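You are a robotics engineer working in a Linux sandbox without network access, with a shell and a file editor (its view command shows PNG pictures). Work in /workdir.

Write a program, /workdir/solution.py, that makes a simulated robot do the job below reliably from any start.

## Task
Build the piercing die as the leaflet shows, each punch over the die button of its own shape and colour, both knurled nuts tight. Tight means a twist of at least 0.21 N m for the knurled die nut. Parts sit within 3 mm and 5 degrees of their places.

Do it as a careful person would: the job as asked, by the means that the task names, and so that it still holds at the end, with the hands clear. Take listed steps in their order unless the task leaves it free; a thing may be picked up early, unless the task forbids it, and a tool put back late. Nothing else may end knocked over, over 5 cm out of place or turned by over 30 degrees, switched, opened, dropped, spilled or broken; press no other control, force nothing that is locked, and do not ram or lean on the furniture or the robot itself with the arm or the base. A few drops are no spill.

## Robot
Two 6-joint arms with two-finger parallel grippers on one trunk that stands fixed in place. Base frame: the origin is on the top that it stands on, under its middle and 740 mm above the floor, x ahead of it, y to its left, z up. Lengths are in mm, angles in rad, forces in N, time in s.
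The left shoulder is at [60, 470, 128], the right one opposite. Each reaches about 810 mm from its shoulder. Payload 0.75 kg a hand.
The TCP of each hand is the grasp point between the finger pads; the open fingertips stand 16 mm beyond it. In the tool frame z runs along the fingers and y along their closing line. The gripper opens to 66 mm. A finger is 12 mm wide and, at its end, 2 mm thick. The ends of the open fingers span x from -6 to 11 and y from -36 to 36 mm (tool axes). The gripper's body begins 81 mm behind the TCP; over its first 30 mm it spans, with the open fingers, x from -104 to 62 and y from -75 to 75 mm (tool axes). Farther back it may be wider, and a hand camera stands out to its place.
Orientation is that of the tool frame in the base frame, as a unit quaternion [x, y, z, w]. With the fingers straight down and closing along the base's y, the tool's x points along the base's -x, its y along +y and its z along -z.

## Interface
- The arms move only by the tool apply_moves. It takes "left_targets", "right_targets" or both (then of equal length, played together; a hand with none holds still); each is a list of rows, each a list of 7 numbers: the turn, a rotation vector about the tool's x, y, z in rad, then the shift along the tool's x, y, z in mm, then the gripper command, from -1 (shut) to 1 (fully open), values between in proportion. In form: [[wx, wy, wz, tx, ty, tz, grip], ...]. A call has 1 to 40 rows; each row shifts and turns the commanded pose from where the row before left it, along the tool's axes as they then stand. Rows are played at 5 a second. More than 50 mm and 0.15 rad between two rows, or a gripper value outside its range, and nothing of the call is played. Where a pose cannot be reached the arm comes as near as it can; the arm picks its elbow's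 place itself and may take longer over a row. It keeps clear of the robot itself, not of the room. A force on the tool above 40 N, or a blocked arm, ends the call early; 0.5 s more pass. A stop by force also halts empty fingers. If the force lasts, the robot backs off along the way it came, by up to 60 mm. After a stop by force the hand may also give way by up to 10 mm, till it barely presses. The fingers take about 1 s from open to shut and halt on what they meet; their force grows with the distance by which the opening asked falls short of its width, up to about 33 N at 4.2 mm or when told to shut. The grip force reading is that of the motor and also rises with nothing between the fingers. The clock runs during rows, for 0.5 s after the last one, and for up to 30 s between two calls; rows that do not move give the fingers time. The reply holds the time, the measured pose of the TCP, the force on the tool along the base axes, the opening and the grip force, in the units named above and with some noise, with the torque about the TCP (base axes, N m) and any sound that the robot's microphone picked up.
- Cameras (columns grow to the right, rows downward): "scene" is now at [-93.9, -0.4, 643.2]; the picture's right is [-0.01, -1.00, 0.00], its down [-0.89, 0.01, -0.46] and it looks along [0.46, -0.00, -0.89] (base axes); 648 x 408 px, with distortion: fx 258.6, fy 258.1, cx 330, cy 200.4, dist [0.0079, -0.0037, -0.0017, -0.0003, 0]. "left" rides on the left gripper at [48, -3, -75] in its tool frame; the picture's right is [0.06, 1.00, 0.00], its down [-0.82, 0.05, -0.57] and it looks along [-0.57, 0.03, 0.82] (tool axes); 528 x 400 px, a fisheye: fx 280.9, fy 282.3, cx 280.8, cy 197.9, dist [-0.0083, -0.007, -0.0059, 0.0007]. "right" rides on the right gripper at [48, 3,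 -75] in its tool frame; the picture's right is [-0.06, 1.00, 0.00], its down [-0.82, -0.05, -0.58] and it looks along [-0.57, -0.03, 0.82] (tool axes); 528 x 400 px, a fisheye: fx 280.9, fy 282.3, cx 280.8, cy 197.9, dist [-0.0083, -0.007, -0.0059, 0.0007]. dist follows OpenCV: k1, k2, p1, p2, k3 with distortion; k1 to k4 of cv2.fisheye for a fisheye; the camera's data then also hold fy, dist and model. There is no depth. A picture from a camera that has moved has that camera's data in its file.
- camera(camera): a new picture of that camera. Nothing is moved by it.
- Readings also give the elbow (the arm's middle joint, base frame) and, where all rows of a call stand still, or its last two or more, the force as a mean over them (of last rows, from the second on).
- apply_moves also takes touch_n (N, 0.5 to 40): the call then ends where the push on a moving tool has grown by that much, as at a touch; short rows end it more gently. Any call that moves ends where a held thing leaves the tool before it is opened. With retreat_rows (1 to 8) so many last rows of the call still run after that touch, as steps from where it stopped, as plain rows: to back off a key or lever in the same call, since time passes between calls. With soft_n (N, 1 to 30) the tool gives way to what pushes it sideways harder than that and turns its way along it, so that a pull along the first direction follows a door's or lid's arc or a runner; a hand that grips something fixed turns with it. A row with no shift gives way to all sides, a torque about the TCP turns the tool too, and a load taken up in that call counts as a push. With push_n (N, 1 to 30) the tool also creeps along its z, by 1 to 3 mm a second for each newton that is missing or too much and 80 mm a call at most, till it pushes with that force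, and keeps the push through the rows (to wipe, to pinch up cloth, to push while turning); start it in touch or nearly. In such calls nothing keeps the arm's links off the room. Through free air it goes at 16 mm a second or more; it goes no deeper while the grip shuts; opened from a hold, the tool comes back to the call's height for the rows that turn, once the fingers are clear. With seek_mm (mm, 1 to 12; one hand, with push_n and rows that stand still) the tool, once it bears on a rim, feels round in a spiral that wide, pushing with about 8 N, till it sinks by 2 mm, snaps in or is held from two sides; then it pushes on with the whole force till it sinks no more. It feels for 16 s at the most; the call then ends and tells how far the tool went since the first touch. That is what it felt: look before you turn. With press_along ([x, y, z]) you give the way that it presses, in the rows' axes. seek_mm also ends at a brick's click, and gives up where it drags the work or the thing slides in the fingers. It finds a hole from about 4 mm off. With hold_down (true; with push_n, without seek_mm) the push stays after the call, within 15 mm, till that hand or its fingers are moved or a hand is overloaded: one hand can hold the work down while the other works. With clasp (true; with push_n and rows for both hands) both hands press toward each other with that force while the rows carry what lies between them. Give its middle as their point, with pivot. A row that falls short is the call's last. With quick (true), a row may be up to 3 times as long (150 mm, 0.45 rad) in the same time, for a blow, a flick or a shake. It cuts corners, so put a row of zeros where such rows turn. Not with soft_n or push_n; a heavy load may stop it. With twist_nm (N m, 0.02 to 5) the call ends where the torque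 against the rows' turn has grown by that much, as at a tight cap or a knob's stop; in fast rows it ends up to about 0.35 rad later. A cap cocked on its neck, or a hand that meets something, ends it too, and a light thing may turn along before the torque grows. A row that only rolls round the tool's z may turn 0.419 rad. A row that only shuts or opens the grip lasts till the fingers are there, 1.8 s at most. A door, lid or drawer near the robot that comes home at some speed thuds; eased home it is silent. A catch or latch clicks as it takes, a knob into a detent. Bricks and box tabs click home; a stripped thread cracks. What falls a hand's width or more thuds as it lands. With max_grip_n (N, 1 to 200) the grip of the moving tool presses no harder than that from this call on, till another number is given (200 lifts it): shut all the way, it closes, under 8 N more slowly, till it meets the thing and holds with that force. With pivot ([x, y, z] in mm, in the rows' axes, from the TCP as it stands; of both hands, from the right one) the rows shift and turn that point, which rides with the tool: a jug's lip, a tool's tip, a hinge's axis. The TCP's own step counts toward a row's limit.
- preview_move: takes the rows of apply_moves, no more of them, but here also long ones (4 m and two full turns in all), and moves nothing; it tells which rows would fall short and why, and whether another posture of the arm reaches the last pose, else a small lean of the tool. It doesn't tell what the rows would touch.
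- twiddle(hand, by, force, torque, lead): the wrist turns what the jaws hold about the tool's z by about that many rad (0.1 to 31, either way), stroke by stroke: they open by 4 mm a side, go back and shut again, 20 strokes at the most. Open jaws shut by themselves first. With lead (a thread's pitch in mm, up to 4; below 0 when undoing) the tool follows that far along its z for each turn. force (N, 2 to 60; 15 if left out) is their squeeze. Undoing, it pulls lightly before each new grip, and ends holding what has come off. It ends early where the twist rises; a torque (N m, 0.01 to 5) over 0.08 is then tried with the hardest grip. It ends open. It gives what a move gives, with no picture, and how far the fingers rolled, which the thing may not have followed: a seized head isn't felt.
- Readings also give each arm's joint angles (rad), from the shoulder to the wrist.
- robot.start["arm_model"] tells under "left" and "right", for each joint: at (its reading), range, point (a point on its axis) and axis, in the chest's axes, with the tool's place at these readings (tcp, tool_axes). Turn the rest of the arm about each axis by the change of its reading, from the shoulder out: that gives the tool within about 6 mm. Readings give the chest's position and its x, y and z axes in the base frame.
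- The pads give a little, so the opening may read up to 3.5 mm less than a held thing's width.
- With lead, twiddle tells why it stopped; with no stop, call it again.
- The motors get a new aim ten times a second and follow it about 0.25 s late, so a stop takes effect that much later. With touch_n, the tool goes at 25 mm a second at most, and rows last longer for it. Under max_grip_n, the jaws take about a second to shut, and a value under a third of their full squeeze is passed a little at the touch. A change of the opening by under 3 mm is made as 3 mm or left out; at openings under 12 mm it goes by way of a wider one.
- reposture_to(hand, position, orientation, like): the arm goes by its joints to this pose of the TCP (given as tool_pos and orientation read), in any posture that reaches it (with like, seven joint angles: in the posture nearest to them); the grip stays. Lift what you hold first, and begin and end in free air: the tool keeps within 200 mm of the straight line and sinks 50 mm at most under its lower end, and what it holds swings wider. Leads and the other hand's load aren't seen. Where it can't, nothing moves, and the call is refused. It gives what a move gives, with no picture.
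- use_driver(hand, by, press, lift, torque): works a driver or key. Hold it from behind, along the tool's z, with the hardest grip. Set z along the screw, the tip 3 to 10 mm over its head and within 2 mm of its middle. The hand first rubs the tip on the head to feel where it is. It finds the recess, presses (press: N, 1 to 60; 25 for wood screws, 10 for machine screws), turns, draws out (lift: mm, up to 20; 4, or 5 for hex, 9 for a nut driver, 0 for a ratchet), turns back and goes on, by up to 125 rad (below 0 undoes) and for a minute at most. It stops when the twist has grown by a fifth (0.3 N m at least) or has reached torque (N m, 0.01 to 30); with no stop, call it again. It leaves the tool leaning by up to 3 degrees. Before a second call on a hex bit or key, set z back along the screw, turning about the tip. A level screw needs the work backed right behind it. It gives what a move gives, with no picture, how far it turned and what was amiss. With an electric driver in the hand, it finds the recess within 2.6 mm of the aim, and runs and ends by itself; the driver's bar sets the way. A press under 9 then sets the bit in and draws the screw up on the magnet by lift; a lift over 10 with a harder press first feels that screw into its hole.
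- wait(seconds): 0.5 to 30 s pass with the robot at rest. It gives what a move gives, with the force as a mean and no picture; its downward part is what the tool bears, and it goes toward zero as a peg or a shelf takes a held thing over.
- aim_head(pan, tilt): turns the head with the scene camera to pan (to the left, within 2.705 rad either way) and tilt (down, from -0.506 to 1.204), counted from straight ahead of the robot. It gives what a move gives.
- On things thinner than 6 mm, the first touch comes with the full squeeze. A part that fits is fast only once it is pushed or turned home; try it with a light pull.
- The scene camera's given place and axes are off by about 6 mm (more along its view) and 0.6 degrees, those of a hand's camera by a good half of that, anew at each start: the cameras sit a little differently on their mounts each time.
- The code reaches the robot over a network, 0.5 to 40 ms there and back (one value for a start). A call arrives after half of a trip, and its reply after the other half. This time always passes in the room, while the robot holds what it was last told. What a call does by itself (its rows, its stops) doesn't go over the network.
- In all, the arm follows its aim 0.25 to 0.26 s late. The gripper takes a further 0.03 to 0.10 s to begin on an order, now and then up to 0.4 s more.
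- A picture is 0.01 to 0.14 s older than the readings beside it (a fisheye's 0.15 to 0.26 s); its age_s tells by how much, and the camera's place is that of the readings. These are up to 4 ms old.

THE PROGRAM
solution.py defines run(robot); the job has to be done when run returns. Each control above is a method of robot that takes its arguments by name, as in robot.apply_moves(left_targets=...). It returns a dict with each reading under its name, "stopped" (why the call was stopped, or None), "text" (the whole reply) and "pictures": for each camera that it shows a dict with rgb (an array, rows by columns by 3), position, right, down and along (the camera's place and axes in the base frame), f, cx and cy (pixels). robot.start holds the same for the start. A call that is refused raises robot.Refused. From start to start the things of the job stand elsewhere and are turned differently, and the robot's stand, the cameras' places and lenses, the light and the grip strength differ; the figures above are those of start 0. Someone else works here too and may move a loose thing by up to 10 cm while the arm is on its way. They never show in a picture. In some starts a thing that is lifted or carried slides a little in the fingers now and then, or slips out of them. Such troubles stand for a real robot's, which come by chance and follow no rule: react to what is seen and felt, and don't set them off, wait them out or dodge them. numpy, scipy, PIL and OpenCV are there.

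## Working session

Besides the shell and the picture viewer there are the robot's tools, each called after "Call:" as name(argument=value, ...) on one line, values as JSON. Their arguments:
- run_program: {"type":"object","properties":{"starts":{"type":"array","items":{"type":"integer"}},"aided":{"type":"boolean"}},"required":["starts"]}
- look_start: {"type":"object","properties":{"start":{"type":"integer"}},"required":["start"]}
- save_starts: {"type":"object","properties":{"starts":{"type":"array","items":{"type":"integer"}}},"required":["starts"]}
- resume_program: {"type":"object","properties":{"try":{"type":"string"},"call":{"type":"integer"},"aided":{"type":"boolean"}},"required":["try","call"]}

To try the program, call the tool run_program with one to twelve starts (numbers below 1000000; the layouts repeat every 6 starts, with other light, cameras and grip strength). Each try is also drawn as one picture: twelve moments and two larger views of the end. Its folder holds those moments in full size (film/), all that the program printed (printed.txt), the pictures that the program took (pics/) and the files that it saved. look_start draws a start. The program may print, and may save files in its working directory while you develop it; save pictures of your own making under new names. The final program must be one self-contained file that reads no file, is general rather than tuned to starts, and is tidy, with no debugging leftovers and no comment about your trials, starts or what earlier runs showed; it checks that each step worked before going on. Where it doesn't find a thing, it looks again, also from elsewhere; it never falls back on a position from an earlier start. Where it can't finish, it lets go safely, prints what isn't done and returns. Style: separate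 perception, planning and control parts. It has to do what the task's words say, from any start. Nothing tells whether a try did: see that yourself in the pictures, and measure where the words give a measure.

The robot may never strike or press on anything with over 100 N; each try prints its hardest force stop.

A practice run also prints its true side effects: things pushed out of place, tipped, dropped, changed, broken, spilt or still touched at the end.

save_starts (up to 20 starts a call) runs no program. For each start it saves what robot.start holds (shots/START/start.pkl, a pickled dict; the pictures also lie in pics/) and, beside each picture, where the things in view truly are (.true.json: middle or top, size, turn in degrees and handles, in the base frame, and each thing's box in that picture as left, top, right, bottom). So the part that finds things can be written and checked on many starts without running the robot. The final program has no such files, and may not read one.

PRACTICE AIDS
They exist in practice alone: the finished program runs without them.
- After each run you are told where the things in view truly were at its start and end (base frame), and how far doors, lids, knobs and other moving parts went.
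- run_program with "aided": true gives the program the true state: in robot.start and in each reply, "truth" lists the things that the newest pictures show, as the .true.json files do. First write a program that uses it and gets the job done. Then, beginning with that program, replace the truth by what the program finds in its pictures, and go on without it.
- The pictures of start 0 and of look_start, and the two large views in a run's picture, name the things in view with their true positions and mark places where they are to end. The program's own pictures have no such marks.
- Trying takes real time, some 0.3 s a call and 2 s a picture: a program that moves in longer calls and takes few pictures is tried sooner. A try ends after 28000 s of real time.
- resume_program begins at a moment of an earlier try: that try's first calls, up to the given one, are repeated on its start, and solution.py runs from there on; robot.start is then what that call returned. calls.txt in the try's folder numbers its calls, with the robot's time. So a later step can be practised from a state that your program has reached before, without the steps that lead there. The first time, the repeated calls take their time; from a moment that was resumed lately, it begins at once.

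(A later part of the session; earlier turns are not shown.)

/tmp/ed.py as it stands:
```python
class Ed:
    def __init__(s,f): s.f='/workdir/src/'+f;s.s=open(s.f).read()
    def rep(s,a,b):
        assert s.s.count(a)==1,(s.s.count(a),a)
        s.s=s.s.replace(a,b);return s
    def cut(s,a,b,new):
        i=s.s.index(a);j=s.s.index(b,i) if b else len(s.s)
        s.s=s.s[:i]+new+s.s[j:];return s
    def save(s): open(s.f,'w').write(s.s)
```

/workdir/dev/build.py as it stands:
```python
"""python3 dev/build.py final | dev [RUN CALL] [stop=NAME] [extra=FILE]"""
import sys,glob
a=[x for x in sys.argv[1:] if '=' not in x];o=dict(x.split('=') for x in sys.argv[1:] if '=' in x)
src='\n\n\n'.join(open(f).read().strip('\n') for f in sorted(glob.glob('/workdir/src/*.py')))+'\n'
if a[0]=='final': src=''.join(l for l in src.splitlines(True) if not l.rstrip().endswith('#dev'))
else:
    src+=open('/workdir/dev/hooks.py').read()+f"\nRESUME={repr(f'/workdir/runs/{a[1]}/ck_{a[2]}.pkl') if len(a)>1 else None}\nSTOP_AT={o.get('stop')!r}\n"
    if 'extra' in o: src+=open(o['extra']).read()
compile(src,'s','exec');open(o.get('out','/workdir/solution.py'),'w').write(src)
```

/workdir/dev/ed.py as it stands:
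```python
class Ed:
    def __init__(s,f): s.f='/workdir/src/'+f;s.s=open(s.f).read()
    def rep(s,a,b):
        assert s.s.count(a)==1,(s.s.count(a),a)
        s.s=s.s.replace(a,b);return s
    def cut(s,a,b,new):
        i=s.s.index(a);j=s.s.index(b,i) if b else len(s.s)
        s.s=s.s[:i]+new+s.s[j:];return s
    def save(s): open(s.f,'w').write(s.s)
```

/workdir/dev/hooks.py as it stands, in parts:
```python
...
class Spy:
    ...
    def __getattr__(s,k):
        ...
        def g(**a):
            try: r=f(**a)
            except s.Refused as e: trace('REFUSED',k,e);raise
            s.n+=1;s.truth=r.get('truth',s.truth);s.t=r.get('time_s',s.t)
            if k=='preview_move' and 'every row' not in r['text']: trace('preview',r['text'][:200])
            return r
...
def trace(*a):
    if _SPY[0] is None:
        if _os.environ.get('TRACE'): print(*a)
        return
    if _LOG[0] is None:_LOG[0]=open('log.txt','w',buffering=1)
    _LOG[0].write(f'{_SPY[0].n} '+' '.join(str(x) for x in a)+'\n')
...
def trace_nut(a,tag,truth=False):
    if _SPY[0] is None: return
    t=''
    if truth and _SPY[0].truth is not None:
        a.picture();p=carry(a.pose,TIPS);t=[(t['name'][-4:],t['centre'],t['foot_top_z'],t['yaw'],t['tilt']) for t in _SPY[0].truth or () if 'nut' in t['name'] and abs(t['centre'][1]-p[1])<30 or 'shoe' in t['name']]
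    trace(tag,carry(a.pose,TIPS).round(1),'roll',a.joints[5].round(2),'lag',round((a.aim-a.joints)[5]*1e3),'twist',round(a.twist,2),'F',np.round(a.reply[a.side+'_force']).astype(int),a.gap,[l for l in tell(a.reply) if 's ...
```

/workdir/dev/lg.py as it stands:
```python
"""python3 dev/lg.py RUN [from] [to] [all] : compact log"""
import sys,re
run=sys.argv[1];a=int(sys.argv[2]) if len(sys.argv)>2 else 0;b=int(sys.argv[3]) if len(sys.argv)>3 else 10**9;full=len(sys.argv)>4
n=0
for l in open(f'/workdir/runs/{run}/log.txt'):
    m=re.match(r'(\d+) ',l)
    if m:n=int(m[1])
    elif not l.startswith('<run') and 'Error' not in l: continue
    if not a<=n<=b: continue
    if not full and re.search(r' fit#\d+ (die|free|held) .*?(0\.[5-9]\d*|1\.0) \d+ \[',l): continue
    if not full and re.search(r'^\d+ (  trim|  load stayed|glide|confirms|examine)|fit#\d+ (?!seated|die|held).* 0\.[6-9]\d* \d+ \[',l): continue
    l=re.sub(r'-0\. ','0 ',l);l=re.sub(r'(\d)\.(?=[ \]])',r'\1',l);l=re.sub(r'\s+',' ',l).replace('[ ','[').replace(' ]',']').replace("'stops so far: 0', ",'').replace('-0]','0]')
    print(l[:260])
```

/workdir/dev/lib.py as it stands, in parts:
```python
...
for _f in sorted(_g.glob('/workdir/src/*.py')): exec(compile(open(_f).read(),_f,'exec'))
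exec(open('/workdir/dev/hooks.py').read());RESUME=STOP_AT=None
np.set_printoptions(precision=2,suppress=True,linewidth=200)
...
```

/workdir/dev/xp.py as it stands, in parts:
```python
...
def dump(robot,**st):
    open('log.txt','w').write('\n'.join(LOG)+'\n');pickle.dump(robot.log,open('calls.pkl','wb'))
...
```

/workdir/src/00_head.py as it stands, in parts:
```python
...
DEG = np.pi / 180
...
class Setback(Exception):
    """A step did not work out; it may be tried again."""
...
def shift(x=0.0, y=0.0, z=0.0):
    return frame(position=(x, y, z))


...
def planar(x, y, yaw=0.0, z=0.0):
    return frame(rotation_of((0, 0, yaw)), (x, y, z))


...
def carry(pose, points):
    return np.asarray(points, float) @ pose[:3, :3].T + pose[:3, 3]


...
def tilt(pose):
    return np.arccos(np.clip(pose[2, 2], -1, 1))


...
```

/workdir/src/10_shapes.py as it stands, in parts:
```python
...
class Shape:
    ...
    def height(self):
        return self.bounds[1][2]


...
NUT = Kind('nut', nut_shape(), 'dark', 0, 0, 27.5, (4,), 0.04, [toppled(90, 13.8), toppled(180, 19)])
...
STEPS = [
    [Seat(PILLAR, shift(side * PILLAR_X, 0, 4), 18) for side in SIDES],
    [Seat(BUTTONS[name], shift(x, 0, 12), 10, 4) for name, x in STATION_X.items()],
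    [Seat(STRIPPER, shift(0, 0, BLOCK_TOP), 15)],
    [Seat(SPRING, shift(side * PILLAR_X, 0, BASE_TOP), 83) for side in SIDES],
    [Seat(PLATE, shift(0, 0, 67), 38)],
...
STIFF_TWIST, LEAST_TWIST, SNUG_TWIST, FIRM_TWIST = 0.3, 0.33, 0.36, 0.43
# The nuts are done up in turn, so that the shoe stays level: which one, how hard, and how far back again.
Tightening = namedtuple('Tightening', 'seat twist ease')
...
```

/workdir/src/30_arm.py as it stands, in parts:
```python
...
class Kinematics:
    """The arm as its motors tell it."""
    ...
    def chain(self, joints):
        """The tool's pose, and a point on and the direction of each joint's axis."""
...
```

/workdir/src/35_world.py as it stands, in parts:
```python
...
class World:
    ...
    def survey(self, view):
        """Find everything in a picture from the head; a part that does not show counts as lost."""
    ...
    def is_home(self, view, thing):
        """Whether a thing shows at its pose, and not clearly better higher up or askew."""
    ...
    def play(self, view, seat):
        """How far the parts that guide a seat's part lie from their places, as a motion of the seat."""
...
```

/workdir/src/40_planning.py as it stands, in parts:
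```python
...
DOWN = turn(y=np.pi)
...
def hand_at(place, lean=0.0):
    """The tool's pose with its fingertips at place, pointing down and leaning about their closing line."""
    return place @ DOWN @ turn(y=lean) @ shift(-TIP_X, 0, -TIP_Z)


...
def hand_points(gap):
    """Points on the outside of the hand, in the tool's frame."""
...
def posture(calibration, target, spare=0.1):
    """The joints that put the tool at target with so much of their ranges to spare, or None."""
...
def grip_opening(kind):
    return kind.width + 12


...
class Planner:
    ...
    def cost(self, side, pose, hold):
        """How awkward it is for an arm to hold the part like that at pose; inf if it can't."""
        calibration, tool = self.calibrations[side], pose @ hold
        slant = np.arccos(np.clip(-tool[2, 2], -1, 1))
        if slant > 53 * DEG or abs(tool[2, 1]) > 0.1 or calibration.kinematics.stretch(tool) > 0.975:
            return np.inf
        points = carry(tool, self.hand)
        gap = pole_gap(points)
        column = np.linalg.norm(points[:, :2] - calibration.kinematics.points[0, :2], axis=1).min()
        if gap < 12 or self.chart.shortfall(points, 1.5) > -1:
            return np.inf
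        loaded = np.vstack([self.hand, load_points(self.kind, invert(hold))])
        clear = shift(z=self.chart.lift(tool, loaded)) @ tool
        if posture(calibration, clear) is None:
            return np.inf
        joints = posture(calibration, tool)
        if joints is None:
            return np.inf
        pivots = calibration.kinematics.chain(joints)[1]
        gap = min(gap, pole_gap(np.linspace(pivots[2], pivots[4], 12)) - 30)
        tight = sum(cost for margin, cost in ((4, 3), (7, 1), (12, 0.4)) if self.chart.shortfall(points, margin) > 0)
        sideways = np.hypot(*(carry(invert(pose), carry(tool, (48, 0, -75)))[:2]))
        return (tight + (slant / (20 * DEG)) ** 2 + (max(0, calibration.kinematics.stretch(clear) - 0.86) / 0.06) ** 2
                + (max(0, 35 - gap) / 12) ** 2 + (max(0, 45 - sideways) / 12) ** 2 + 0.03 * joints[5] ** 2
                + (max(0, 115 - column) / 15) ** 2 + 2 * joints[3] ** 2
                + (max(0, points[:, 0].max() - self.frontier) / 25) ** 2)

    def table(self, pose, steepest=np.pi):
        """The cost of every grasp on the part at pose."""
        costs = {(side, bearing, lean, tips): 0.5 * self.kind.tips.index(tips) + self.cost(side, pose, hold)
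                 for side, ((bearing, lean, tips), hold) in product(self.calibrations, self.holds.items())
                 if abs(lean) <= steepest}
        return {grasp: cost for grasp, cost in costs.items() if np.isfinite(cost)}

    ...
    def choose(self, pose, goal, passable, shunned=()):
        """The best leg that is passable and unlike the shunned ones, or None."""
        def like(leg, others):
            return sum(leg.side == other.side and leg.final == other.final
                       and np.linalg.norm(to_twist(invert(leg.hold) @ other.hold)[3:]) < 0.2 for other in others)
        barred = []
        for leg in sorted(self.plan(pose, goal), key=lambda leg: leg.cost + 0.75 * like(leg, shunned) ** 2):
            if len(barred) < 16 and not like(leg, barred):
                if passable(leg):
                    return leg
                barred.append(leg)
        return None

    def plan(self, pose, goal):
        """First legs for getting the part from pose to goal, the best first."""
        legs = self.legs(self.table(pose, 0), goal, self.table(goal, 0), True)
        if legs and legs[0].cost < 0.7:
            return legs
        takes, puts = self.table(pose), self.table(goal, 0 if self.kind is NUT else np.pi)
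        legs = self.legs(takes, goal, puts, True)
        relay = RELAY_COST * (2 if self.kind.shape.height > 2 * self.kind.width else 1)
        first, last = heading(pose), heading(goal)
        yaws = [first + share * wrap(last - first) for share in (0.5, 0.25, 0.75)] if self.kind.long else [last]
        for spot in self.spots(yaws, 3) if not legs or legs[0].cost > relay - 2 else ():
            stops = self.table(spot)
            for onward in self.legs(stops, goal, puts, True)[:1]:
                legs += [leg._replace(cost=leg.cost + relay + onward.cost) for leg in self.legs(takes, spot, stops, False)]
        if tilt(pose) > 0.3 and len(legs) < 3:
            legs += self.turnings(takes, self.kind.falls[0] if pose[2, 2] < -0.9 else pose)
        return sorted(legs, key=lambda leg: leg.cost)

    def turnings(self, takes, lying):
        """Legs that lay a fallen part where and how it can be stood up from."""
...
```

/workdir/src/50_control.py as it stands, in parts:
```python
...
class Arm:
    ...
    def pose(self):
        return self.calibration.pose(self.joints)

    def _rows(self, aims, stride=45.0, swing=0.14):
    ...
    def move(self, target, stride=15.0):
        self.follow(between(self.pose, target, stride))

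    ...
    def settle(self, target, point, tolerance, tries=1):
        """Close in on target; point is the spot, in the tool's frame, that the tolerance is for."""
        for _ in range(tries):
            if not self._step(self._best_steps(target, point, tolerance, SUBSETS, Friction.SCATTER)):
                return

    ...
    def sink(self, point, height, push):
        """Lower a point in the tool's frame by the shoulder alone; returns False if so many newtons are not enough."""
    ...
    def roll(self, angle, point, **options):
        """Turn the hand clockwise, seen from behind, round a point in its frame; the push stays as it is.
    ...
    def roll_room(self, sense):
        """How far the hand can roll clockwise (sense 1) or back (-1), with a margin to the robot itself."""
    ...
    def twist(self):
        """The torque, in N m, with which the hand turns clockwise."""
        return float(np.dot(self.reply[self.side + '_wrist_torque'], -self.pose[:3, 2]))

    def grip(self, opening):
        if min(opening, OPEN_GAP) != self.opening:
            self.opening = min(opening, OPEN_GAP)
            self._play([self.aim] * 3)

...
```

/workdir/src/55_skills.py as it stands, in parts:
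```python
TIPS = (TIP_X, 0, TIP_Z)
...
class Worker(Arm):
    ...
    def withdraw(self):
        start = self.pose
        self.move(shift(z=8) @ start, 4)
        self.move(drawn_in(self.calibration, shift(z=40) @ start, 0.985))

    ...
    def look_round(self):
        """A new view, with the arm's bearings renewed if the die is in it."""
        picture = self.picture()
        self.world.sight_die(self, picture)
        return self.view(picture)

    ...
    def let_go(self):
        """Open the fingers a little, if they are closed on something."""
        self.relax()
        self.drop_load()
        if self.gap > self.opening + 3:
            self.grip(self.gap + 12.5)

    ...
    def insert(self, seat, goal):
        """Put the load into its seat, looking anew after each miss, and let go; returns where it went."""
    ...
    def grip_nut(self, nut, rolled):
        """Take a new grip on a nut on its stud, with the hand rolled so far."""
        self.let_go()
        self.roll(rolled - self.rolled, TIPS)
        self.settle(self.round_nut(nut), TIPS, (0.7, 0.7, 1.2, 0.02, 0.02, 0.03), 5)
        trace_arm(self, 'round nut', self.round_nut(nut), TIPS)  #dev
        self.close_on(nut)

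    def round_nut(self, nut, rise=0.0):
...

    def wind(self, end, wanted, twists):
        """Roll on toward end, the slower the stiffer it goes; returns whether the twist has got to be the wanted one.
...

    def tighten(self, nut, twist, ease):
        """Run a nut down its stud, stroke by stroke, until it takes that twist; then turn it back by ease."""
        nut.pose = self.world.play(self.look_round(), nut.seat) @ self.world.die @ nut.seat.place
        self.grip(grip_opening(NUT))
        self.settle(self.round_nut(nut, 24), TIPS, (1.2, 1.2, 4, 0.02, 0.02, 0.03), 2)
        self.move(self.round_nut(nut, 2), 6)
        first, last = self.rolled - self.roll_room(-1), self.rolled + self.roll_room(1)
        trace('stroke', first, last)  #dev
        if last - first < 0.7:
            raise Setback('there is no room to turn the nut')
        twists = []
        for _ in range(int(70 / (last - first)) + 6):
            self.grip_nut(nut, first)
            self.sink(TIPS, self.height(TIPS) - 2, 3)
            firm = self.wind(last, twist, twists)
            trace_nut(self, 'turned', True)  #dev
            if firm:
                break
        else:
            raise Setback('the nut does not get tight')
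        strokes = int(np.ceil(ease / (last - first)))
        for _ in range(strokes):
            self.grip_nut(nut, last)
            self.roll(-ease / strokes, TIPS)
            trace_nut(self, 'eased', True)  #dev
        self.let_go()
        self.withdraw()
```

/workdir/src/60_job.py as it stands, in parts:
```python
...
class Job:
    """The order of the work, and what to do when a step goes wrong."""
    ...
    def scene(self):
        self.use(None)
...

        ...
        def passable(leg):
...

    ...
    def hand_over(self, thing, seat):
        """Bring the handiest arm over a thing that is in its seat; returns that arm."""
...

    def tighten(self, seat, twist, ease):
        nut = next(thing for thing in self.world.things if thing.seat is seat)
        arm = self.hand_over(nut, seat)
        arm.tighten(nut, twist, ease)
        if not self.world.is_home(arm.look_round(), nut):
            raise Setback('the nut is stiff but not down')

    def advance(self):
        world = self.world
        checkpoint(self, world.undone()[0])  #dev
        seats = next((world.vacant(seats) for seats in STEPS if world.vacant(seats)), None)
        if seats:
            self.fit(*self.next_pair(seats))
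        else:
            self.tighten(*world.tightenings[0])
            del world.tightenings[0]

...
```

View /workdir/runs/021_start11/film.png

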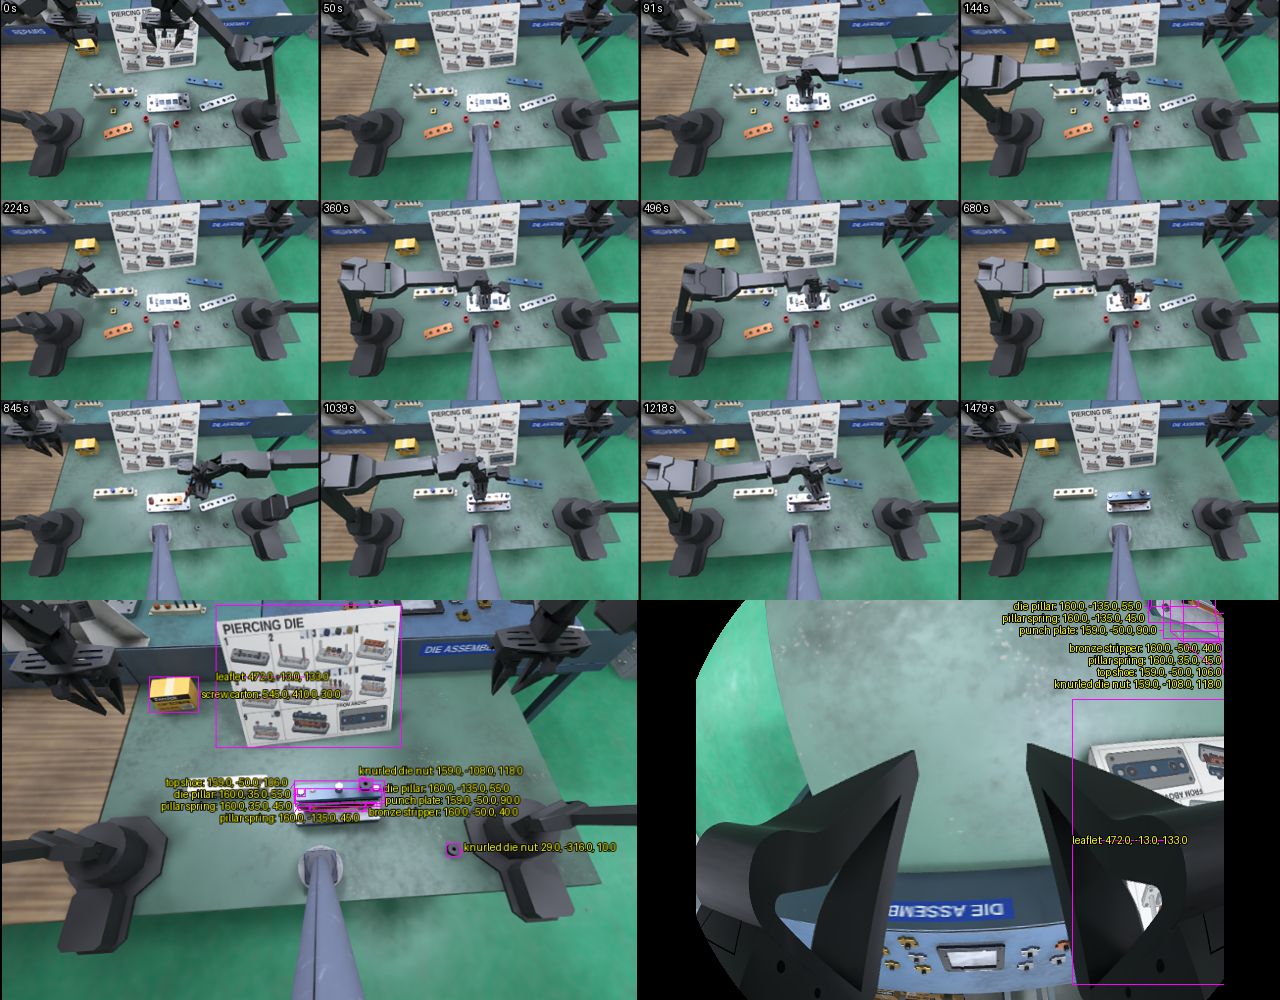

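```bash
cd /workdir && python3 dev/lg.py 021_start10 1370 2000 | grep -E "turned|eased|WALKED|CHECK|stroke|seated|twist 0\.[3-9]" | cut -c1-220 | sed -e 's/lag [-0-9]* //' | awk 'NR<=90'
```

```text
1372 CHECKPOINT tightening the nuts robot 1558s real 1697s 
1381 stroke -2.464660735481606 2.4853392645183936 
1411 turned [172 110.8 108.8] roll -2.45 twist 0.07 F [-3 6 3] 26.2 [('shoe', [160.0, 50.0, 106.0], [89.0, 122.0], -90.0, 0), (' nut', [160.0, 109.0, 117.0], [107.0, 126.0], -146.0, 0)] 
1442 turned [172.6 110.3 108.8] roll -2.48 twist 0.02 F [-1 1 3] 27.1 [('shoe', [160.0, 50.0, 106.0], [89.0, 122.0], -90.0, 0), (' nut', [160.0, 109.0, 116.0], [106.0, 125.0], -68.0, 0)] 
1474 turned [173 109.8 108.3] roll -2.49 twist 0.12 F [-1 1 6] 26.5 [('shoe', [160.0, 50.0, 106.0], [89.0, 122.0], -90.0, 0), (' nut', [160.0, 108.0, 115.0], [105.0, 124.0], 4.0, 0)] 
1506 turned [172.1 110.6 111.3] roll -2.48 twist 0.07 F [-2 5 4] 27.1 [('shoe', [160.0, 50.0, 106.0], [89.0, 122.0], -90.0, 0), (' nut', [160.0, 108.0, 114.0], [104.0, 123.0], 80.0, 0)] 
1538 turned [172.9 110 109.9] roll -2.48 twist 0.12 F [1 -2 7] 26.5 [('shoe', [160.0, 50.0, 106.0], [89.0, 122.0], -90.0, 0), (' nut', [160.0, 108.0, 113.0], [103.0, 122.0], 155.0, 0)] 
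1570 turned [172.8 110.5 109.7] roll -2.49 twist 0.06 F [-1 0 6] 27.1 [('shoe', [160.0, 50.0, 106.0], [89.0, 122.0], -90.0, 0), (' nut', [161.0, 108.0, 112.0], [102.0, 121.0], -128.0, 0)] 
1601 turned [172.1 111 109.3] roll -2.49 twist 0.12 F [-1 3 3] 26.5 [('shoe', [160.0, 50.0, 106.0], [89.0, 122.0], -90.0, 0), (' nut', [160.0, 109.0, 111.0], [101.0, 120.0], -55.0, 0)] 
1628 wind [173.1 110.1 108.8] roll -0.58 twist 0.37 F [-3 9 2] 26.5 
1631 wind [173.1 110.1 108.6] roll -0.74 twist 0.33 F [-4 7 2] 26.5 [('shoe', [160.0, 51.0, 108.0], [86.0, 130.0], -90.0, 3), (' nut', [161.0, 108.0, 110.0], [101.0, 120.0], 135.0, 0)] 
1632 wind [173.1 110.1 108.5] roll -0.8 twist 0.32 F [-4 8 3] 26.5 
1633 wind [173 110.1 108.5] roll -0.87 twist 0.34 F [-5 9 3] 26.5 
1636 wind [172.9 110.1 108.5] roll -1.02 twist 0.34 F [-3 3 8] 26.5 [('shoe', [160.0, 51.0, 108.0], [85.0, 131.0], -90.0, 4), (' nut', [161.0, 108.0, 110.0], [101.0, 120.0], 119.0, 0)] 
1638 wind [173 110 108.4] roll -1.15 twist 0.32 F [-3 9 4] 26.5 
1639 turned [173 110 108.4] roll -1.15 twist 0.32 F [-3 9 4] 26.5 [('shoe', [160.0, 51.0, 108.0], [85.0, 131.0], -90.0, 4), (' nut', [161.0, 108.0, 110.0], [101.0, 120.0], 111.0, 0)] 
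1651 eased [173.9 111.8 110.5] roll 1.03 twist -0.05 F [-1 -4 -1] 27.1 [('shoe', [160.0, 51.0, 106.0], [89.0, 122.0], -90.0, 0), (' nut', [161.0, 109.0, 111.0], [101.0, 120.0], -50.0, 0)] 
1656 fit#241 seated nut 0.77 129 [1 0.3 0.1 0 0 0] 
1656 CHECKPOINT tightening the nuts robot 1885s real 2499s 
1666 stroke -2.462856941756563 2.487143058243437 
1695 turned [174.1 -4.7 108.7] roll 2.49 twist 0.07 F [-3 -15 0] 26.9 [('shoe', [160.0, 51.0, 106.0], [89.0, 122.0], -90.0, 0), (' nut', [160.0, -7.0, 117.0], [107.0, 126.0], 26.0, 0)] 
1726 turned [174.6 -7.6 108.2] roll 2.49 twist 0.12 F [1 -3 9] 26.2 [('shoe', [160.0, 50.0, 106.0], [89.0, 122.0], -91.0, 0), (' nut', [159.0, -8.0, 116.0], [106.0, 125.0], 100.0, 0)] 
1756 turned [174.9 -5 111.6] roll 2.49 twist 0.11 F [-2 -14 4] 26.7 [('shoe', [160.0, 51.0, 106.0], [89.0, 122.0], -90.0, 0), (' nut', [161.0, -7.0, 115.0], [105.0, 124.0], -177.0, 0)] 
1786 turned [174 -3.2 109.6] roll 2.48 twist 0.12 F [0 0 13] 27.1 [('shoe', [160.0, 51.0, 106.0], [89.0, 122.0], -90.0, 0), (' nut', [160.0, -7.0, 114.0], [104.0, 123.0], -95.0, 0)] 
1816 turned [174.6 -4.8 109.8] roll 2.49 twist 0.11 F [-1 -8 8] 26.5 [('shoe', [160.0, 51.0, 106.0], [89.0, 122.0], -90.0, 0), (' nut', [160.0, -7.0, 113.0], [103.0, 122.0], -19.0, 0)] 
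1846 turned [174.9 -4.9 109] roll 2.48 twist 0.09 F [-1 -10 5] 26.9 [('shoe', [160.0, 51.0, 106.0], [89.0, 122.0], -90.0, 0), (' nut', [160.0, -7.0, 112.0], [102.0, 121.0], 59.0, 0)] 
1876 turned [174.5 -4.7 110.8] roll 2.48 twist 0.11 F [0 -10 6] 26.5 [('shoe', [160.0, 51.0, 106.0], [89.0, 122.0], -90.0, 0), (' nut', [160.0, -7.0, 111.0], [101.0, 120.0], 135.0, 0)] 
1900 wind [173.5 -6.2 111.4] roll 0.4 twist 0.39 F [0 -4 11] 26.5 
1901 wind [173.8 -6 111.5] roll 0.47 twist 0.38 F [-3 -21 2] 26.5 
1903 wind [173.8 -5.9 111.5] roll 0.54 twist 0.44 F [-4 -24 1] 26.5 [('shoe', [160.0, 51.0, 105.0], [89.0, 122.0], -90.0, 0), (' nut', [160.0, -7.0, 110.0], [101.0, 120.0], -24.0, 0)] 
1904 wind [173.8 -5.8 111.5] roll 0.58 twist 0.4 F [0 -8 5] 26.5 
1905 wind [173.8 -5.7 111.4] roll 0.63 twist 0.45 F [-2 -19 3] 26.5 
1906 turned [173.8 -5.7 111.4] roll 0.63 twist 0.45 F [-2 -19 3] 26.5 [('shoe', [160.0, 51.0, 105.0], [89.0, 122.0], -90.0, 0), (' nut', [160.0, -7.0, 110.0], [101.0, 120.0], -29.0, 0)] 
1911 fit#246 seated nut 0.71 129 [0.5 0.1 0.1 0 0 0] 
1911 CHECKPOINT tightening the nuts robot 2193s real 3475s 
1922 stroke -2.4679229854720237 2.482077014527976 
1937 wind [172.7 111.8 110.4] roll 1.73 twist 0.38 F [-3 10 0] 26.5 
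1939 wind [172.8 111.8 110.5] roll 1.65 twist 0.39 F [-2 7 4] 26.5 [('shoe', [160.0, 51.0, 105.0], [89.0, 122.0], -90.0, 0), (' nut', [160.0, 109.0, 111.0], [101.0, 120.0], -88.0, 0)] 
1940 wind [172.8 111.8 110.5] roll 1.59 twist 0.39 F [-1 5 4] 26.5 
1941 wind [172.9 111.7 110.5] roll 1.53 twist 0.41 F [-2 5 4] 26.5 
1942 wind [173 111.8 110.3] roll 1.48 twist 0.51 F [-2 4 4] 26.5 
1943 turned [173 111.8 110.3] roll 1.48 twist 0.51 F [-2 4 4] 26.5 [('shoe', [160.0, 51.0, 105.0], [89.0, 122.0], -90.0, 0), (' nut', [160.0, 109.0, 111.0], [101.0, 120.0], -96.0, 0)] 
1948 fit#251 seated nut 0.74 129 [0.2 0.4 0.1 0 0 0] 
1948 CHECKPOINT tightening the nuts robot 2235s real 3529s 
1959 stroke -2.465088172221309 2.484911827778691 
1974 wind [174.5 -5.1 111] roll -2.43 twist 0.43 F [-1 -6 5] 26.9 [('shoe', [160.0, 51.0, 105.0], [89.0, 122.0], -90.0, 0), (' nut', [160.0, -7.0, 110.0], [101.0, 120.0], -29.0, 0)] 
1975 wind [174.6 -5.1 110.9] roll -2.38 twist 0.42 F [-1 -6 4] 27.1 
1976 turned [174.6 -5.1 110.9] roll -2.38 twist 0.42 F [-1 -6 4] 27.1 [('shoe', [160.0, 51.0, 105.0], [89.0, 122.0], -90.0, 0), (' nut', [160.0, -7.0, 110.0], [101.0, 120.0], -29.0, 0)] 
1981 fit#256 seated nut 0.72 129 [-0.1 -0.6 0.1 0 0 0] 
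```

```bash
cd /workdir && cat > dev/x_self.py <<'EOF'
def _run(robot):
    job=Job(robot);job.world.survey(job.scene()) if 0 else None
    a=job.arms['right'];cal=a.calibration;col=a.kinematics.points[0]
    rng=np.random.default_rng(0);out=[]
    while len(out)<900:
        r=rng.uniform(115,230);ang=rng.uniform(20,125)*DEG
        lean=rng.choice([0,0,0,10,-10,20,-20,30,-30])*DEG
        T=hand_at(planar(col[0]+r*np.cos(ang),col[1]+r*np.sin(ang),rng.uniform(-np.pi,np.pi),rng.choice([4,27,52])),lean)
        j=posture(cal,T);j2=posture(cal,shift(z=70)@T)
        if j is None or j2 is None: continue
        aims=[a.joints+(j2-a.joints)*k/8 for k in range(1,9)]+[j]
        try: t=robot.preview_move(right_targets=a._rows(aims,1000,3))['text']
        except robot.Refused as e: continue
        out.append((T,j,t))
    _pk.dump(out,open('self.pkl','wb'))
EOF
python3 dev/build.py dev extra=dev/x_self.py
```

```text
(no output)
```

Call:
run_program(starts=[11], aided=true)

```text
start 11: the program ran to its end; ended at 21 s after 900 calls; force stops 0; side effects: none; picture: runs/022_start11/film.png
truly, at the start (base frame, mm): die pillar middle [230.0, 305.0, 56.0], turned -90.0 degrees; die pillar middle [230.0, 267.0, 56.0], turned -90.0 degrees; round die button middle [130.0, 223.0, 10.0], turned -88.0 degrees; diamond die button middle [165.0, 109.0, 10.0], turned -118.0 degrees; cross die button middle [172.0, 165.0, 10.0], turned -122.0 degrees; bronze stripper middle [34.0, 195.0, 5.0], turned -76.0 degrees; pillar spring middle [77.0, 63.0, 23.0], turned -88.0 degrees; pillar spring middle [44.0, -78.0, 23.0], turned -71.0 degrees; punch plate middle [147.0, -305.0, 23.0], turned -75.0 degrees; round piercing punch middle [230.0, 185.0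, 30.0], turned -90.0 degrees; diamond piercing punch middle [230.0, 143.0, 30.0], turned -90.0 degrees; cross piercing punch middle [230.0, 227.0, 30.0], turned -90.0 degrees; top shoe middle [270.0, -261.0, 17.0], turned -104.0 degrees; knurled die nut middle [24.0, -179.0, 10.0], turned 85.0 degrees; knurled die nut middle [29.0, -316.0, 10.0], turned 109.0 degrees; leaflet middle [472.0, -13.0, 133.0], turned -85.0 degrees
truly, at the end (base frame, mm): die pillar middle [230.0, 305.0, 56.0], turned -90.0 degrees; die pillar middle [230.0, 267.0, 56.0], turned -90.0 degrees; round die button middle [130.0, 223.0, 10.0], turned -88.0 degrees; diamond die button middle [165.0, 109.0, 10.0], turned -118.0 degrees; cross die button middle [172.0, 165.0, 10.0], turned -122.0 degrees; bronze stripper middle [34.0, 195.0, 5.0], turned -76.0 degrees; pillar spring middle [77.0, 63.0, 23.0], turned -88.0 degrees; pillar spring middle [44.0, -78.0, 23.0], turned -71.0 degrees; punch plate middle [147.0, -305.0, 23.0], turned -75.0 degrees; round piercing punch middle [230.0, 185.0, 30.0], turned -90.0 degrees; diamond piercing punch middle [230.0, 143.0, 30.0], turned -90.0 degrees; cross piercing punch middle [230.0, 227.0, 30.0], turned -90.0 degrees; top shoe middle [270.0, -261.0, 17.0], turned -104.0 degrees; knurled die nut middle [24.0, -179.0, 10.0], turned 85.0 degrees; knurled die nut middle [29.0, -316.0, 10.0], turned 109.0 degrees; leaflet middle [472.0, -13.0, 133.0], turned -85.0 degrees
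END 900 96s
```

```bash
cd /workdir && cat > dev/t_self.py <<'EOF'
import sys;sys.path.insert(0,'/workdir/dev')
from lib import *
import re
D=pickle.load(open('/workdir/runs/022_start11/self.pkl','rb'))
st=pickle.load(open('/workdir/shots/11/start.pkl','rb'));K=Kinematics(st,'right');col=K.points[0]
print(col,K.points[1])
rows=[]
for T,j,t in D:
    ok='every row' in t
    pts=carry(T,hand_points(40));piv=K.chain(j)[1]
    c=np.linalg.norm(pts[:,:2]-col[:2],axis=1)
    low=c[pts[:,2]<150].min()
    w=piv[4];rw=np.hypot(*(w-col)[:2])
    rows.append((ok,c.min(),low,rw,w[2],np.hypot(*(T[:3,3]-col)[:2]),j[1],j[2],j[4],j[5],np.linalg.norm(w-K.points[1]),tilt(T@DOWN)/DEG))
R=np.array(rows);print(len(R),R[:,0].mean())
names='ok col low rw wz rt j1 j2 j4 j5 dw lean'.split()
for k in range(1,R.shape[1]):
    o=np.argsort(R[:,k]);ch=np.array_split(o,12)
    print(names[k].ljust(5),' '.join(f'{R[c,k].mean():.3g}:{R[c,0].mean():.2f}' for c in ch))
print(Counter(re.sub(r'[\d.\-]+','#',t)[:110] for T,j,t in D).most_common(6))
np.save('/tmp/self.npy',R)
EOF
python3 dev/t_self.py
```

```text
[  60.  -470.    80.1] [  60.  -470.   128.1]
900 0.6133333333333333
col   24.5:0.07 46.1:0.11 56.7:0.20 67.3:0.24 78.1:0.40 89:0.68 99.1:0.87 109:0.91 119:0.97 130:0.97 142:0.99 163:0.96
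low   28.5:0.04 48:0.08 58.8:0.21 69.6:0.20 80.6:0.44 90.7:0.68 101:0.88 111:0.93 122:0.97 132:0.97 144:0.97 168:0.97
rw    91:0.12 123:0.09 136:0.21 148:0.25 160:0.53 173:0.73 184:0.85 196:0.83 210:0.89 223:0.93 241:0.95 276:0.96
wz    195:0.33 207:0.61 215:0.68 219:0.37 221:0.75 230:0.59 238:0.68 241:0.55 243:0.65 257:0.67 266:0.63 268:0.85
rt    119:0.01 129:0.08 139:0.16 149:0.29 160:0.52 169:0.67 179:0.92 188:0.91 197:0.93 205:0.96 214:0.95 225:0.96
j1    -0.788:0.15 -0.615:0.19 -0.544:0.25 -0.479:0.45 -0.429:0.56 -0.377:0.68 -0.334:0.72 -0.288:0.83 -0.234:0.87 -0.172:0.87 -0.108:0.89 0.0131:0.91
j2    2.32:0.97 2.44:0.97 2.49:0.93 2.53:0.95 2.57:0.89 2.61:0.83 2.65:0.60 2.68:0.48 2.72:0.36 2.76:0.13 2.8:0.15 2.89:0.09
j4    0.619:0.55 0.776:0.85 0.817:0.44 0.874:0.59 0.907:0.72 0.948:0.44 0.99:0.60 1.02:0.69 1.07:0.63 1.12:0.44 1.18:0.68 1.3:0.73
j5    -2.72:0.73 -2.29:0.55 -1.76:0.41 -1.17:0.43 -0.616:0.61 -0.196:0.79 0.195:0.87 0.618:0.71 1.09:0.48 1.66:0.57 2.2:0.49 2.72:0.72
dw    133:0.09 161:0.15 174:0.13 184:0.36 194:0.48 205:0.60 215:0.83 226:0.89 237:0.95 249:0.93 263:0.97 295:0.97
lean  0:0.64 0:0.64 0:0.71 6.43e-07:0.55 8.53:0.68 10:0.69 13.2:0.60 20:0.60 20:0.55 23.1:0.63 30:0.55 30:0.53
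[('every row is in reach', 552), ("right hand would fall short: row # (row #: the arm would meet the robot's body; short by # mm and # rad; no cl", 284), ("right hand would fall short: row #, # (row #: the arm would meet the robot's body; short by # mm and # rad; no", 51), ("right hand would fall short: row #, #, #, #, # (row #: the arm would meet the robot's body; short by # mm and ", 9), ("right hand would fall short: row # (row #: the arm would meet the robot's body; short by # mm and # rad; anoth", 3), ("right hand would fall short: row #, #, #, #, #, # (row #: the arm would meet the robot's body; short by # mm a", 1)]
```

```bash
cd /workdir && python3 - <<'EOF'
import numpy as np
R=np.load('/tmp/self.npy')
lb=[0,50,65,80,90,100,115,130,300];jb=[2,2.5,2.55,2.6,2.65,2.7,2.75,2.8,3.1]
for a,b in zip(jb,jb[1:]):
    print(f'{a:4.2f}',' '.join((f'{R[m,0].mean():.2f}/{m.sum():<3d}' if (m:=(R[:,7]>=a)&(R[:,7]<b)&(R[:,1]>=c)&(R[:,1]<d)).any() else '   -    ') for c,d in zip(lb,lb[1:])))
EOF
```

```text
2.00    -        -        -     1.00/1   1.00/2   0.87/15  0.97/34  0.96/142
2.50    -     1.00/1   1.00/3   1.00/3   1.00/7   0.91/23  0.96/25  0.97/36 
2.55 0.00/1   1.00/2   0.75/8   0.60/10  0.77/13  0.96/27  1.00/28  1.00/11 
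2.60    -     0.71/7   0.26/19  0.73/22  0.78/18  0.94/31  1.00/8   1.00/2  
2.65 0.50/6   0.24/17  0.35/26  0.50/10  0.47/19  1.00/16  1.00/2      -    
2.70 0.12/17  0.13/31  0.30/30  0.33/12  0.67/9   0.89/9      -        -    
2.75 0.03/33  0.07/27  0.06/18  0.67/6   0.80/5   1.00/1      -        -    
2.80 0.06/85  0.24/17  0.00/4   1.00/1      -        -        -        -    
```

```bash
cd /workdir && cat > /tmp/e3.py <<'EOF'
import sys;sys.path.insert(0,'/workdir/dev')
from ed import Ed
e=Ed('40_planning.py')
e.rep("(max(0, 115 - column) / 15) ** 2","(max(0, 120 - column) / 8) ** 2")
e.cut("""        barred = []
        for leg in sorted(self.plan""","        takes, puts = self.table(pose), ",'''        barred = []
        for thorough, patience in ((False, 12), (True, 50)):
            for leg in sorted(self.plan(pose, goal, thorough), key=lambda leg: leg.cost + 0.75 * like(leg, shunned) ** 2):
                if len(barred) < patience and not like(leg, barred):
                    if passable(leg):
                        return leg
                    barred.append(leg)
        return None

    def plan(self, pose, goal, thorough):
        """First legs for getting the part from pose to goal; unless thorough, only the promising sorts of them."""
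        legs = self.legs(self.table(pose, 0), goal, self.table(goal, 0), True)
        if legs and legs[0].cost < 0.7 and not thorough:
            return legs
''')
e.rep("if not legs or legs[0].cost > relay - 2 else ():","if thorough or not legs or legs[0].cost > relay - 2 else ():")
e.rep("""        if tilt(pose) > 0.3 and len(legs) < 3:
            legs += self.turnings(takes, self.kind.falls[0] if pose[2, 2] < -0.9 else pose)
        return sorted(legs, key=lambda leg: leg.cost)""","""        if tilt(pose) > 0.3 and (thorough or len(legs) < 3):
            legs += self.turnings(takes, self.kind.falls[0] if pose[2, 2] < -0.9 else pose)
        return legs""")
e.rep("key=lambda leg: leg.cost + 0.75 * like(leg, shunned) ** 2):","key=rank):")
e.rep("""        barred = []
        for thorough""","""
        def rank(leg):
            return leg.cost + 0.75 * like(leg, shunned) ** 2

        barred = []
        for thorough""")
e.save()

e=Ed('10_shapes.py')
e.cut("# The nuts are done up in turn",None,"""# The nuts are done up in turn, so that the shoe stays level: the one most of its way, the other until it
# bears and back a little, then both hard.  run: how far a nut is turned at most.  ease: how far back again.
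Tightening = namedtuple('Tightening', 'seat twist run ease', defaults=(FIRM_TWIST, 90, 0))
FIRST_NUT, SECOND_NUT = STEPS[-1]
TIGHTENINGS = [Tightening(FIRST_NUT, SNUG_TWIST, 27, 3.5), Tightening(SECOND_NUT, SNUG_TWIST, ease=3.5),
               Tightening(FIRST_NUT), Tightening(SECOND_NUT), Tightening(FIRST_NUT)]
""")
e.save()

e=Ed('55_skills.py')
e.cut("    def tighten(self, nut, twist, ease):",None,'''    def tighten(self, nut, twist, run, ease):
        """Run a nut down its stud, stroke by stroke; returns whether it took the twist and is left so."""
        nut.pose = self.world.play(self.look_round(), nut.seat) @ self.world.die @ nut.seat.place
        self.grip(grip_opening(NUT))
        self.settle(self.round_nut(nut, 24), TIPS, (1.2, 1.2, 4, 0.02, 0.02, 0.03), 2)
        self.move(self.round_nut(nut, 2), 6)
        first, last = self.rolled - self.roll_room(-1), self.rolled + self.roll_room(1)
        trace('stroke', first, last)  #dev
        if last - first < 0.7:
            raise Setback('there is no room to turn the nut')
        twists, firm = [], False
        while run > 0.3 and not firm:
            self.grip_nut(nut, first)
            self.sink(TIPS, self.height(TIPS) - 2, 3)
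            firm = self.wind(min(last, first + run), twist, twists)
            run -= max(self.rolled - first, (last - first) / 2)
            trace_nut(self, 'turned', True)  #dev
        strokes = int(np.ceil(ease / (last - first))) if firm else 0
        for _ in range(strokes):
            self.grip_nut(nut, last)
            self.roll(-ease / strokes, TIPS)
            trace_nut(self, 'eased', True)  #dev
        self.let_go()
        self.withdraw()
        return firm and not ease
''')
e.save()
e=Ed('60_job.py')
e.cut("    def tighten(self, seat, twist, ease):","    def advance(self):",'''    def tighten(self, seat, twist, run, ease):
        nut = next(thing for thing in self.world.things if thing.seat is seat)
        arm = self.hand_over(nut, seat)
        firm = arm.tighten(nut, twist, run, ease)
        if not ease and not (firm and self.world.is_home(arm.look_round(), nut)):
            raise Setback('the nut is not down and tight')

''')
e.save()
e=Ed('55_skills.py')
e.rep("        return firm and not ease\n","        return firm\n").rep("returns whether it took the twist and is left so.","returns whether it took the twist.")
e.save()
EOF
python3 /tmp/e3.py && python3 dev/build.py dev && cat dev/lib.py | head -30 && sed -i 's/out+=f. | {leg.side\[0\]} {leg.cost:.1f} at/col=np.linalg.norm(carry(T,hand_points(40))[:,:2]-a.kinematics.points[0,:2],axis=1).min();out+=f'"'"' | {leg.side[0]} {leg.cost:.1f} col {col:.0f} at/' dev/t_plan.py && (python3 dev/t_plan.py 6,7,8 > /tmp/p1.txt & python3 dev/t_plan.py 9,10,11 > /tmp/p2.txt; wait); cat /tmp/p1.txt /tmp/p2.txt | grep -E "start|RELAY|NO PLAN|col 1[0-3][0-9] |col [0-9][0-9] |None| [3-9]\.[0-9] col"
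```

```text
"""dev helper: loads all src modules into one namespace"""
import glob as _g, pickle, sys, time
for _f in sorted(_g.glob('/workdir/src/*.py')): exec(compile(open(_f).read(),_f,'exec'))
exec(open('/workdir/dev/hooks.py').read());RESUME=STOP_AT=None
np.set_printoptions(precision=2,suppress=True,linewidth=200)
def overlay(view,bodies,s=2,others=()):
    im=cv2.resize(view.picture['rgb'],None,fx=s,fy=s,interpolation=cv2.INTER_CUBIC)
    for b in bodies:
        seen=view.edges_of(b[0],b[1],[o for o in [*bodies,*others] if o is not b])
        for u in seen.pixels: cv2.circle(im,tuple(np.round(((u+.5)*s-.5)*8).astype(int)),6,(255,0,255),-1,cv2.LINE_AA,3)
    return im
def crop(view,body,others=(),size=260,margin=12,extra=()):
    lo,hi=body[0].bounds;c=np.array([[x,y,z] for x in(lo[0],hi[0]) for y in(lo[1],hi[1]) for z in(lo[2],hi[2])])
    uv=np.clip(view.project(carry(body[1],c)),0,(527,399) if view.image.shape[1]==528 else (647,407));m=(uv.min(0)+uv.max(0))/2;r=(uv.max(0)-uv.min(0)).max()/2+margin;s=size/(2*r)
    im=cv2.warpAffine(view.picture['rgb'],np.array([[s,0,size/2-s*m[0]],[0,s,size/2-s*m[1]]]),(size,size),flags=cv2.INTER_CUBIC)
    for b,col in [(body,(255,0,255))]+[(e,(0,255,255)) for e in extra]:
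        for u in view.edges_of(b[0],b[1],[o for o in (*others,body) if o is not b and o[1] is not b[1]]).pixels: cv2.circle(im,tuple(np.round(((u-m)*s+size/2)*8).astype(int)),6,col,-1,cv2.LINE_AA,3)
    return im
def tile(ims,cols,f='/workdir/pics/m.png'):
    ims=list(ims);cols=min(cols,len(ims))
    while len(ims)%cols: ims.append(np.zeros_like(ims[0]))
    cv2.imwrite(f,np.vstack([np.hstack(ims[i:i+cols]) for i in range(0,len(ims),cols)])[...,::-1])
def put(im,t,y=12): cv2.putText(im,t,(3,y),0,.42,(0,0,0),3);cv2.putText(im,t,(3,y),0,.42,(255,255,0),1);return im
def rtool(r,h): return frame(quaternion_rotation(r[h+'_orientation']),r[h+'_tool_pos'])
def show(M): return np.r_[M[:3,3],np.degrees(vector_of(M[:3,:3]))].round(2)

def load_fit(run,k):
    d=pickle.load(open(f'/workdir/runs/{run}/dbg/{k:04d}.pkl','rb'));pic=dict(d['meta'],rgb=cv2.imdecode(d['pic'],1))
    d['view']=View(pic,d['pose'],[Body(finger_shape(g),p) for g,p in d['screens'] if g is not None]);d['others']=[Body(_KINDS[n].shape,p) for n,p in d['others'] if n];d['kind']=_KINDS[d['shape']];d['shape']=d['kind'].shape;return d
def load_job(run,n):
start 6 [129.06  39.75   0.     0.     0.    89.92]
  pillar    19s | r 3.5 col 129 at [  59. -268.] yaw -60->90 lean 20 route 44
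  pillar    5s | r 4.5 col 103 at [  59. -308.] yaw 60->75 lean 0 route 18
  cross but 0s | r 2.8 col 125 at [ 162. -316.] yaw 86->90 lean 0 route 30
  cross pun 1s | r 2.3 col 125 at [  59. -227.] yaw 90->90 lean 20 route 31
start 7 [151.1   47.68   0.    -0.     0.    89.54]
  pillar    12s | r 0.7 col 114 at [  79. -294.] yaw 90->75 lean 0 route 26
  pillar    6s | r 4.2 col 143 at [  79. -254.] yaw -120->75 lean 20 route 39
  diamond b 0s | r 4.9 col 295 at [ 155. -104.] yaw 86->90 lean 10 route 23
  cross but 0s | r 1.8 col 119 at [ 169. -308.] yaw -30->90 lean 10 route 29
  punch pla 0s | l 0.4 col 136 at [180. 310.] yaw -91->-90 lean 0 route 22
  cross pun 1s | r 2.7 col 139 at [  80. -213.] yaw 90->90 lean 20 route 25
start 8 [158.48   9.44   0.     0.     0.   -89.89]
  pillar    12s | l 0.1 col 118 at [229. 368.] yaw -90->-75 lean 0 route 24
  pillar    6s | l 1.4 col 139 at [229. 328.] yaw -45->-75 lean 10 route 27
  cross but 1s | l 19.9 col 98 at [ 15. 333.] yaw -148->-180 lean 10 route 27 RELAY | r 0.5 col 446 at [255.   0.] yaw 90->90 lean 0 route 9
  stripper  0s | l 0.0 col 129 at [ 73. 278.] yaw -94->-90 lean 0 route 25
  nut       6s | r 3.7 col 118 at [  48. -294.] yaw 60->-75 lean 0 route 31
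  nut       1s | r 3.8 col 269 at [-20. -98.] yaw -60->75 lean 0 route 40
start 9 [162.62   0.86   0.     0.    -0.   -90.02]
  pillar    6s | l 1.9 col 124 at [233. 357.] yaw -30->-75 lean 10 route 24
  nut       1s | r 3.6 col 259 at [ 49. -99.] yaw -105->-135 lean 0 route 25
start 10 [173.56  51.98   0.     0.    -0.   -89.13]
  pillar    18s | l 0.0 col 134 at [242. 373.] yaw -74->-74 lean 0 route 19
  pillar    7s | l 0.8 col 129 at [241. 413.] yaw -44->46 lean 0 route 27
  diamond b 1s | l 5.2 col 210 at [176. 202.] yaw -68->91 lean 10 route 39
  cross but 0s | l 0.4 col 120 at [156. 319.] yaw -93->-89 lean 0 route 24
  stripper  0s | l 2.8 col 107 at [ 38. 301.] yaw -117->-89 lean 0 route 23
  nut       4s | r 16.3 col 224 at [  7. -92.] yaw 90->76 lean 30 route 26 RELAY | l 1.2 col 382 at [300.  45.] yaw 151->-74 lean 0 route 34
start 11 [172.19 -47.97  -0.     0.     0.   -89.97]
  pillar    6s | l 4.1 col 125 at [242. 308.] yaw -45->-75 lean 20 route 27
  punch pla 0s | r 0.0 col 126 at [ 159. -300.] yaw 105->90 lean 0 route 23
  cross pun 2s | l 3.0 col 179 at [242. 227.] yaw -75->-75 lean 20 route 23
  nut       3s | r 6.2 col 101 at [  43. -311.] yaw 60->-180 lean 0 route 38
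```

```bash
cd /workdir && cat > /tmp/e4.py <<'EOF'
import sys;sys.path.insert(0,'/workdir/dev')
from ed import Ed
e=Ed('40_planning.py')
e.rep("""        column = np.linalg.norm(points[:, :2] - calibration.kinematics.points[0, :2], axis=1).min()
""","")
e.rep("""        pivots = calibration.kinematics.chain(joints)[1]
""","""        flange, pivots, _ = calibration.kinematics.chain(joints)
        column = np.linalg.norm((carry(flange, self.hand) - pivots[0])[:, :2], axis=1).min()
""")
e.save()
EOF
python3 /tmp/e4.py; for r in runs/01[0-9]* runs/02*; do [ -f $r/log.txt ] && grep -H -E "SETBACK|left the tool" $r/log.txt | cut -c6-150; done | grep -v "cannot be taken" | tail -50
```

```text
012_start3/log.txt:334 lost aim ['stopped in row 3 (left hand): the held thing left the tool; the commanded pose is now the measured one']
012_start3/log.txt:<run_path>.Setback: the left arm was stopped: stopped in row 3 (left hand): the held thing left the tool; the commanded pose i
016_start0/log.txt:323 SETBACK the cross button does not go in
016_start2/log.txt:307 SETBACK the left arm was stopped: out of reach
016_start2/log.txt:325 SETBACK the left arm was stopped: out of reach
018_start0/log.txt:268 lost aim ['stopped in row 6 (right hand): the held thing left the tool; the commanded pose is now the measured one']
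018_start0/log.txt:269 SETBACK the right arm was stopped: stopped in row 6 (right hand): the held thing left the tool; the commanded pose is now 
018_start0/log.txt:995 SETBACK the left arm was stopped: out of reach
018_start0/log.txt:1005 SETBACK the left arm was stopped: out of reach
018_start0/log.txt:1016 SETBACK the left arm was stopped: out of reach
018_start0/log.txt:1026 SETBACK the left arm was stopped: out of reach
018_start0/log.txt:1036 SETBACK the left arm was stopped: out of reach
018_start1/log.txt:999 SETBACK the diamond punch has slipped
018_start2/log.txt:435 SETBACK the cross button is not where it was
018_start3/log.txt:1197 SETBACK the cross punch does not go in
018_start3/log.txt:1411 lost aim ['stopped in row 4 (right hand): the held thing left the tool; the commanded pose is now the measured one']
018_start4/log.txt:834 SETBACK the stripper does not go in
018_start5/log.txt:707 SETBACK the spring has slipped
018_start5/log.txt:1226 SETBACK the diamond punch does not go in
018_start5/log.txt:1647 SETBACK the top shoe does not go in
019_start7/log.txt:724 SETBACK the punch plate has slid too far in the fingers
019_start7/log.txt:1184 SETBACK the cross punch has slid too far in the fingers
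019_start7/log.txt:1571 SETBACK the top shoe does not go in
019_start7/log.txt:1789 SETBACK the left arm was stopped: out of reach
019_start7/log.txt:2055 SETBACK the right arm was stopped: out of reach
019_start7/log.txt:2058 SETBACK no arm gets to the nut
019_start7/log.txt:2061 SETBACK no arm gets to the nut
019_start7/log.txt:2064 SETBACK no arm gets to the nut
019_start7/log.txt:2067 SETBACK no arm gets to the nut
019_start7/log.txt:2070 SETBACK no arm gets to the nut
019_start7/log.txt:2073 SETBACK no arm gets to the nut
019_start9/log.txt:1421 lost aim ['stopped in row 7 (right hand): the held thing left the tool; the commanded pose is now the measured one']
019_start9/log.txt:1435 SETBACK the fingers have slipped off the nut
020_start6/log.txt:932 SETBACK the cross punch is not where it was
020_start6/log.txt:993 SETBACK the cross punch is nowhere to be seen
020_start6/log.txt:1305 SETBACK the cross punch does not go in
020_start6/log.txt:1649 SETBACK the cross punch does not go in
020_start6/log.txt:1976 SETBACK the cross punch does not go in
020_start6/log.txt:2326 SETBACK the cross punch does not go in
020_start6/log.txt:2633 SETBACK the cross punch does not go in
020_start8/log.txt:1509 lost aim ['stopped in row 9 (right hand): the held thing left the tool; the commanded pose is now the measured one']
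020_start8/log.txt:1532 SETBACK the fingers have slipped off the nut
021_start10/log.txt:569 SETBACK the stripper has slid too far in the fingers
```

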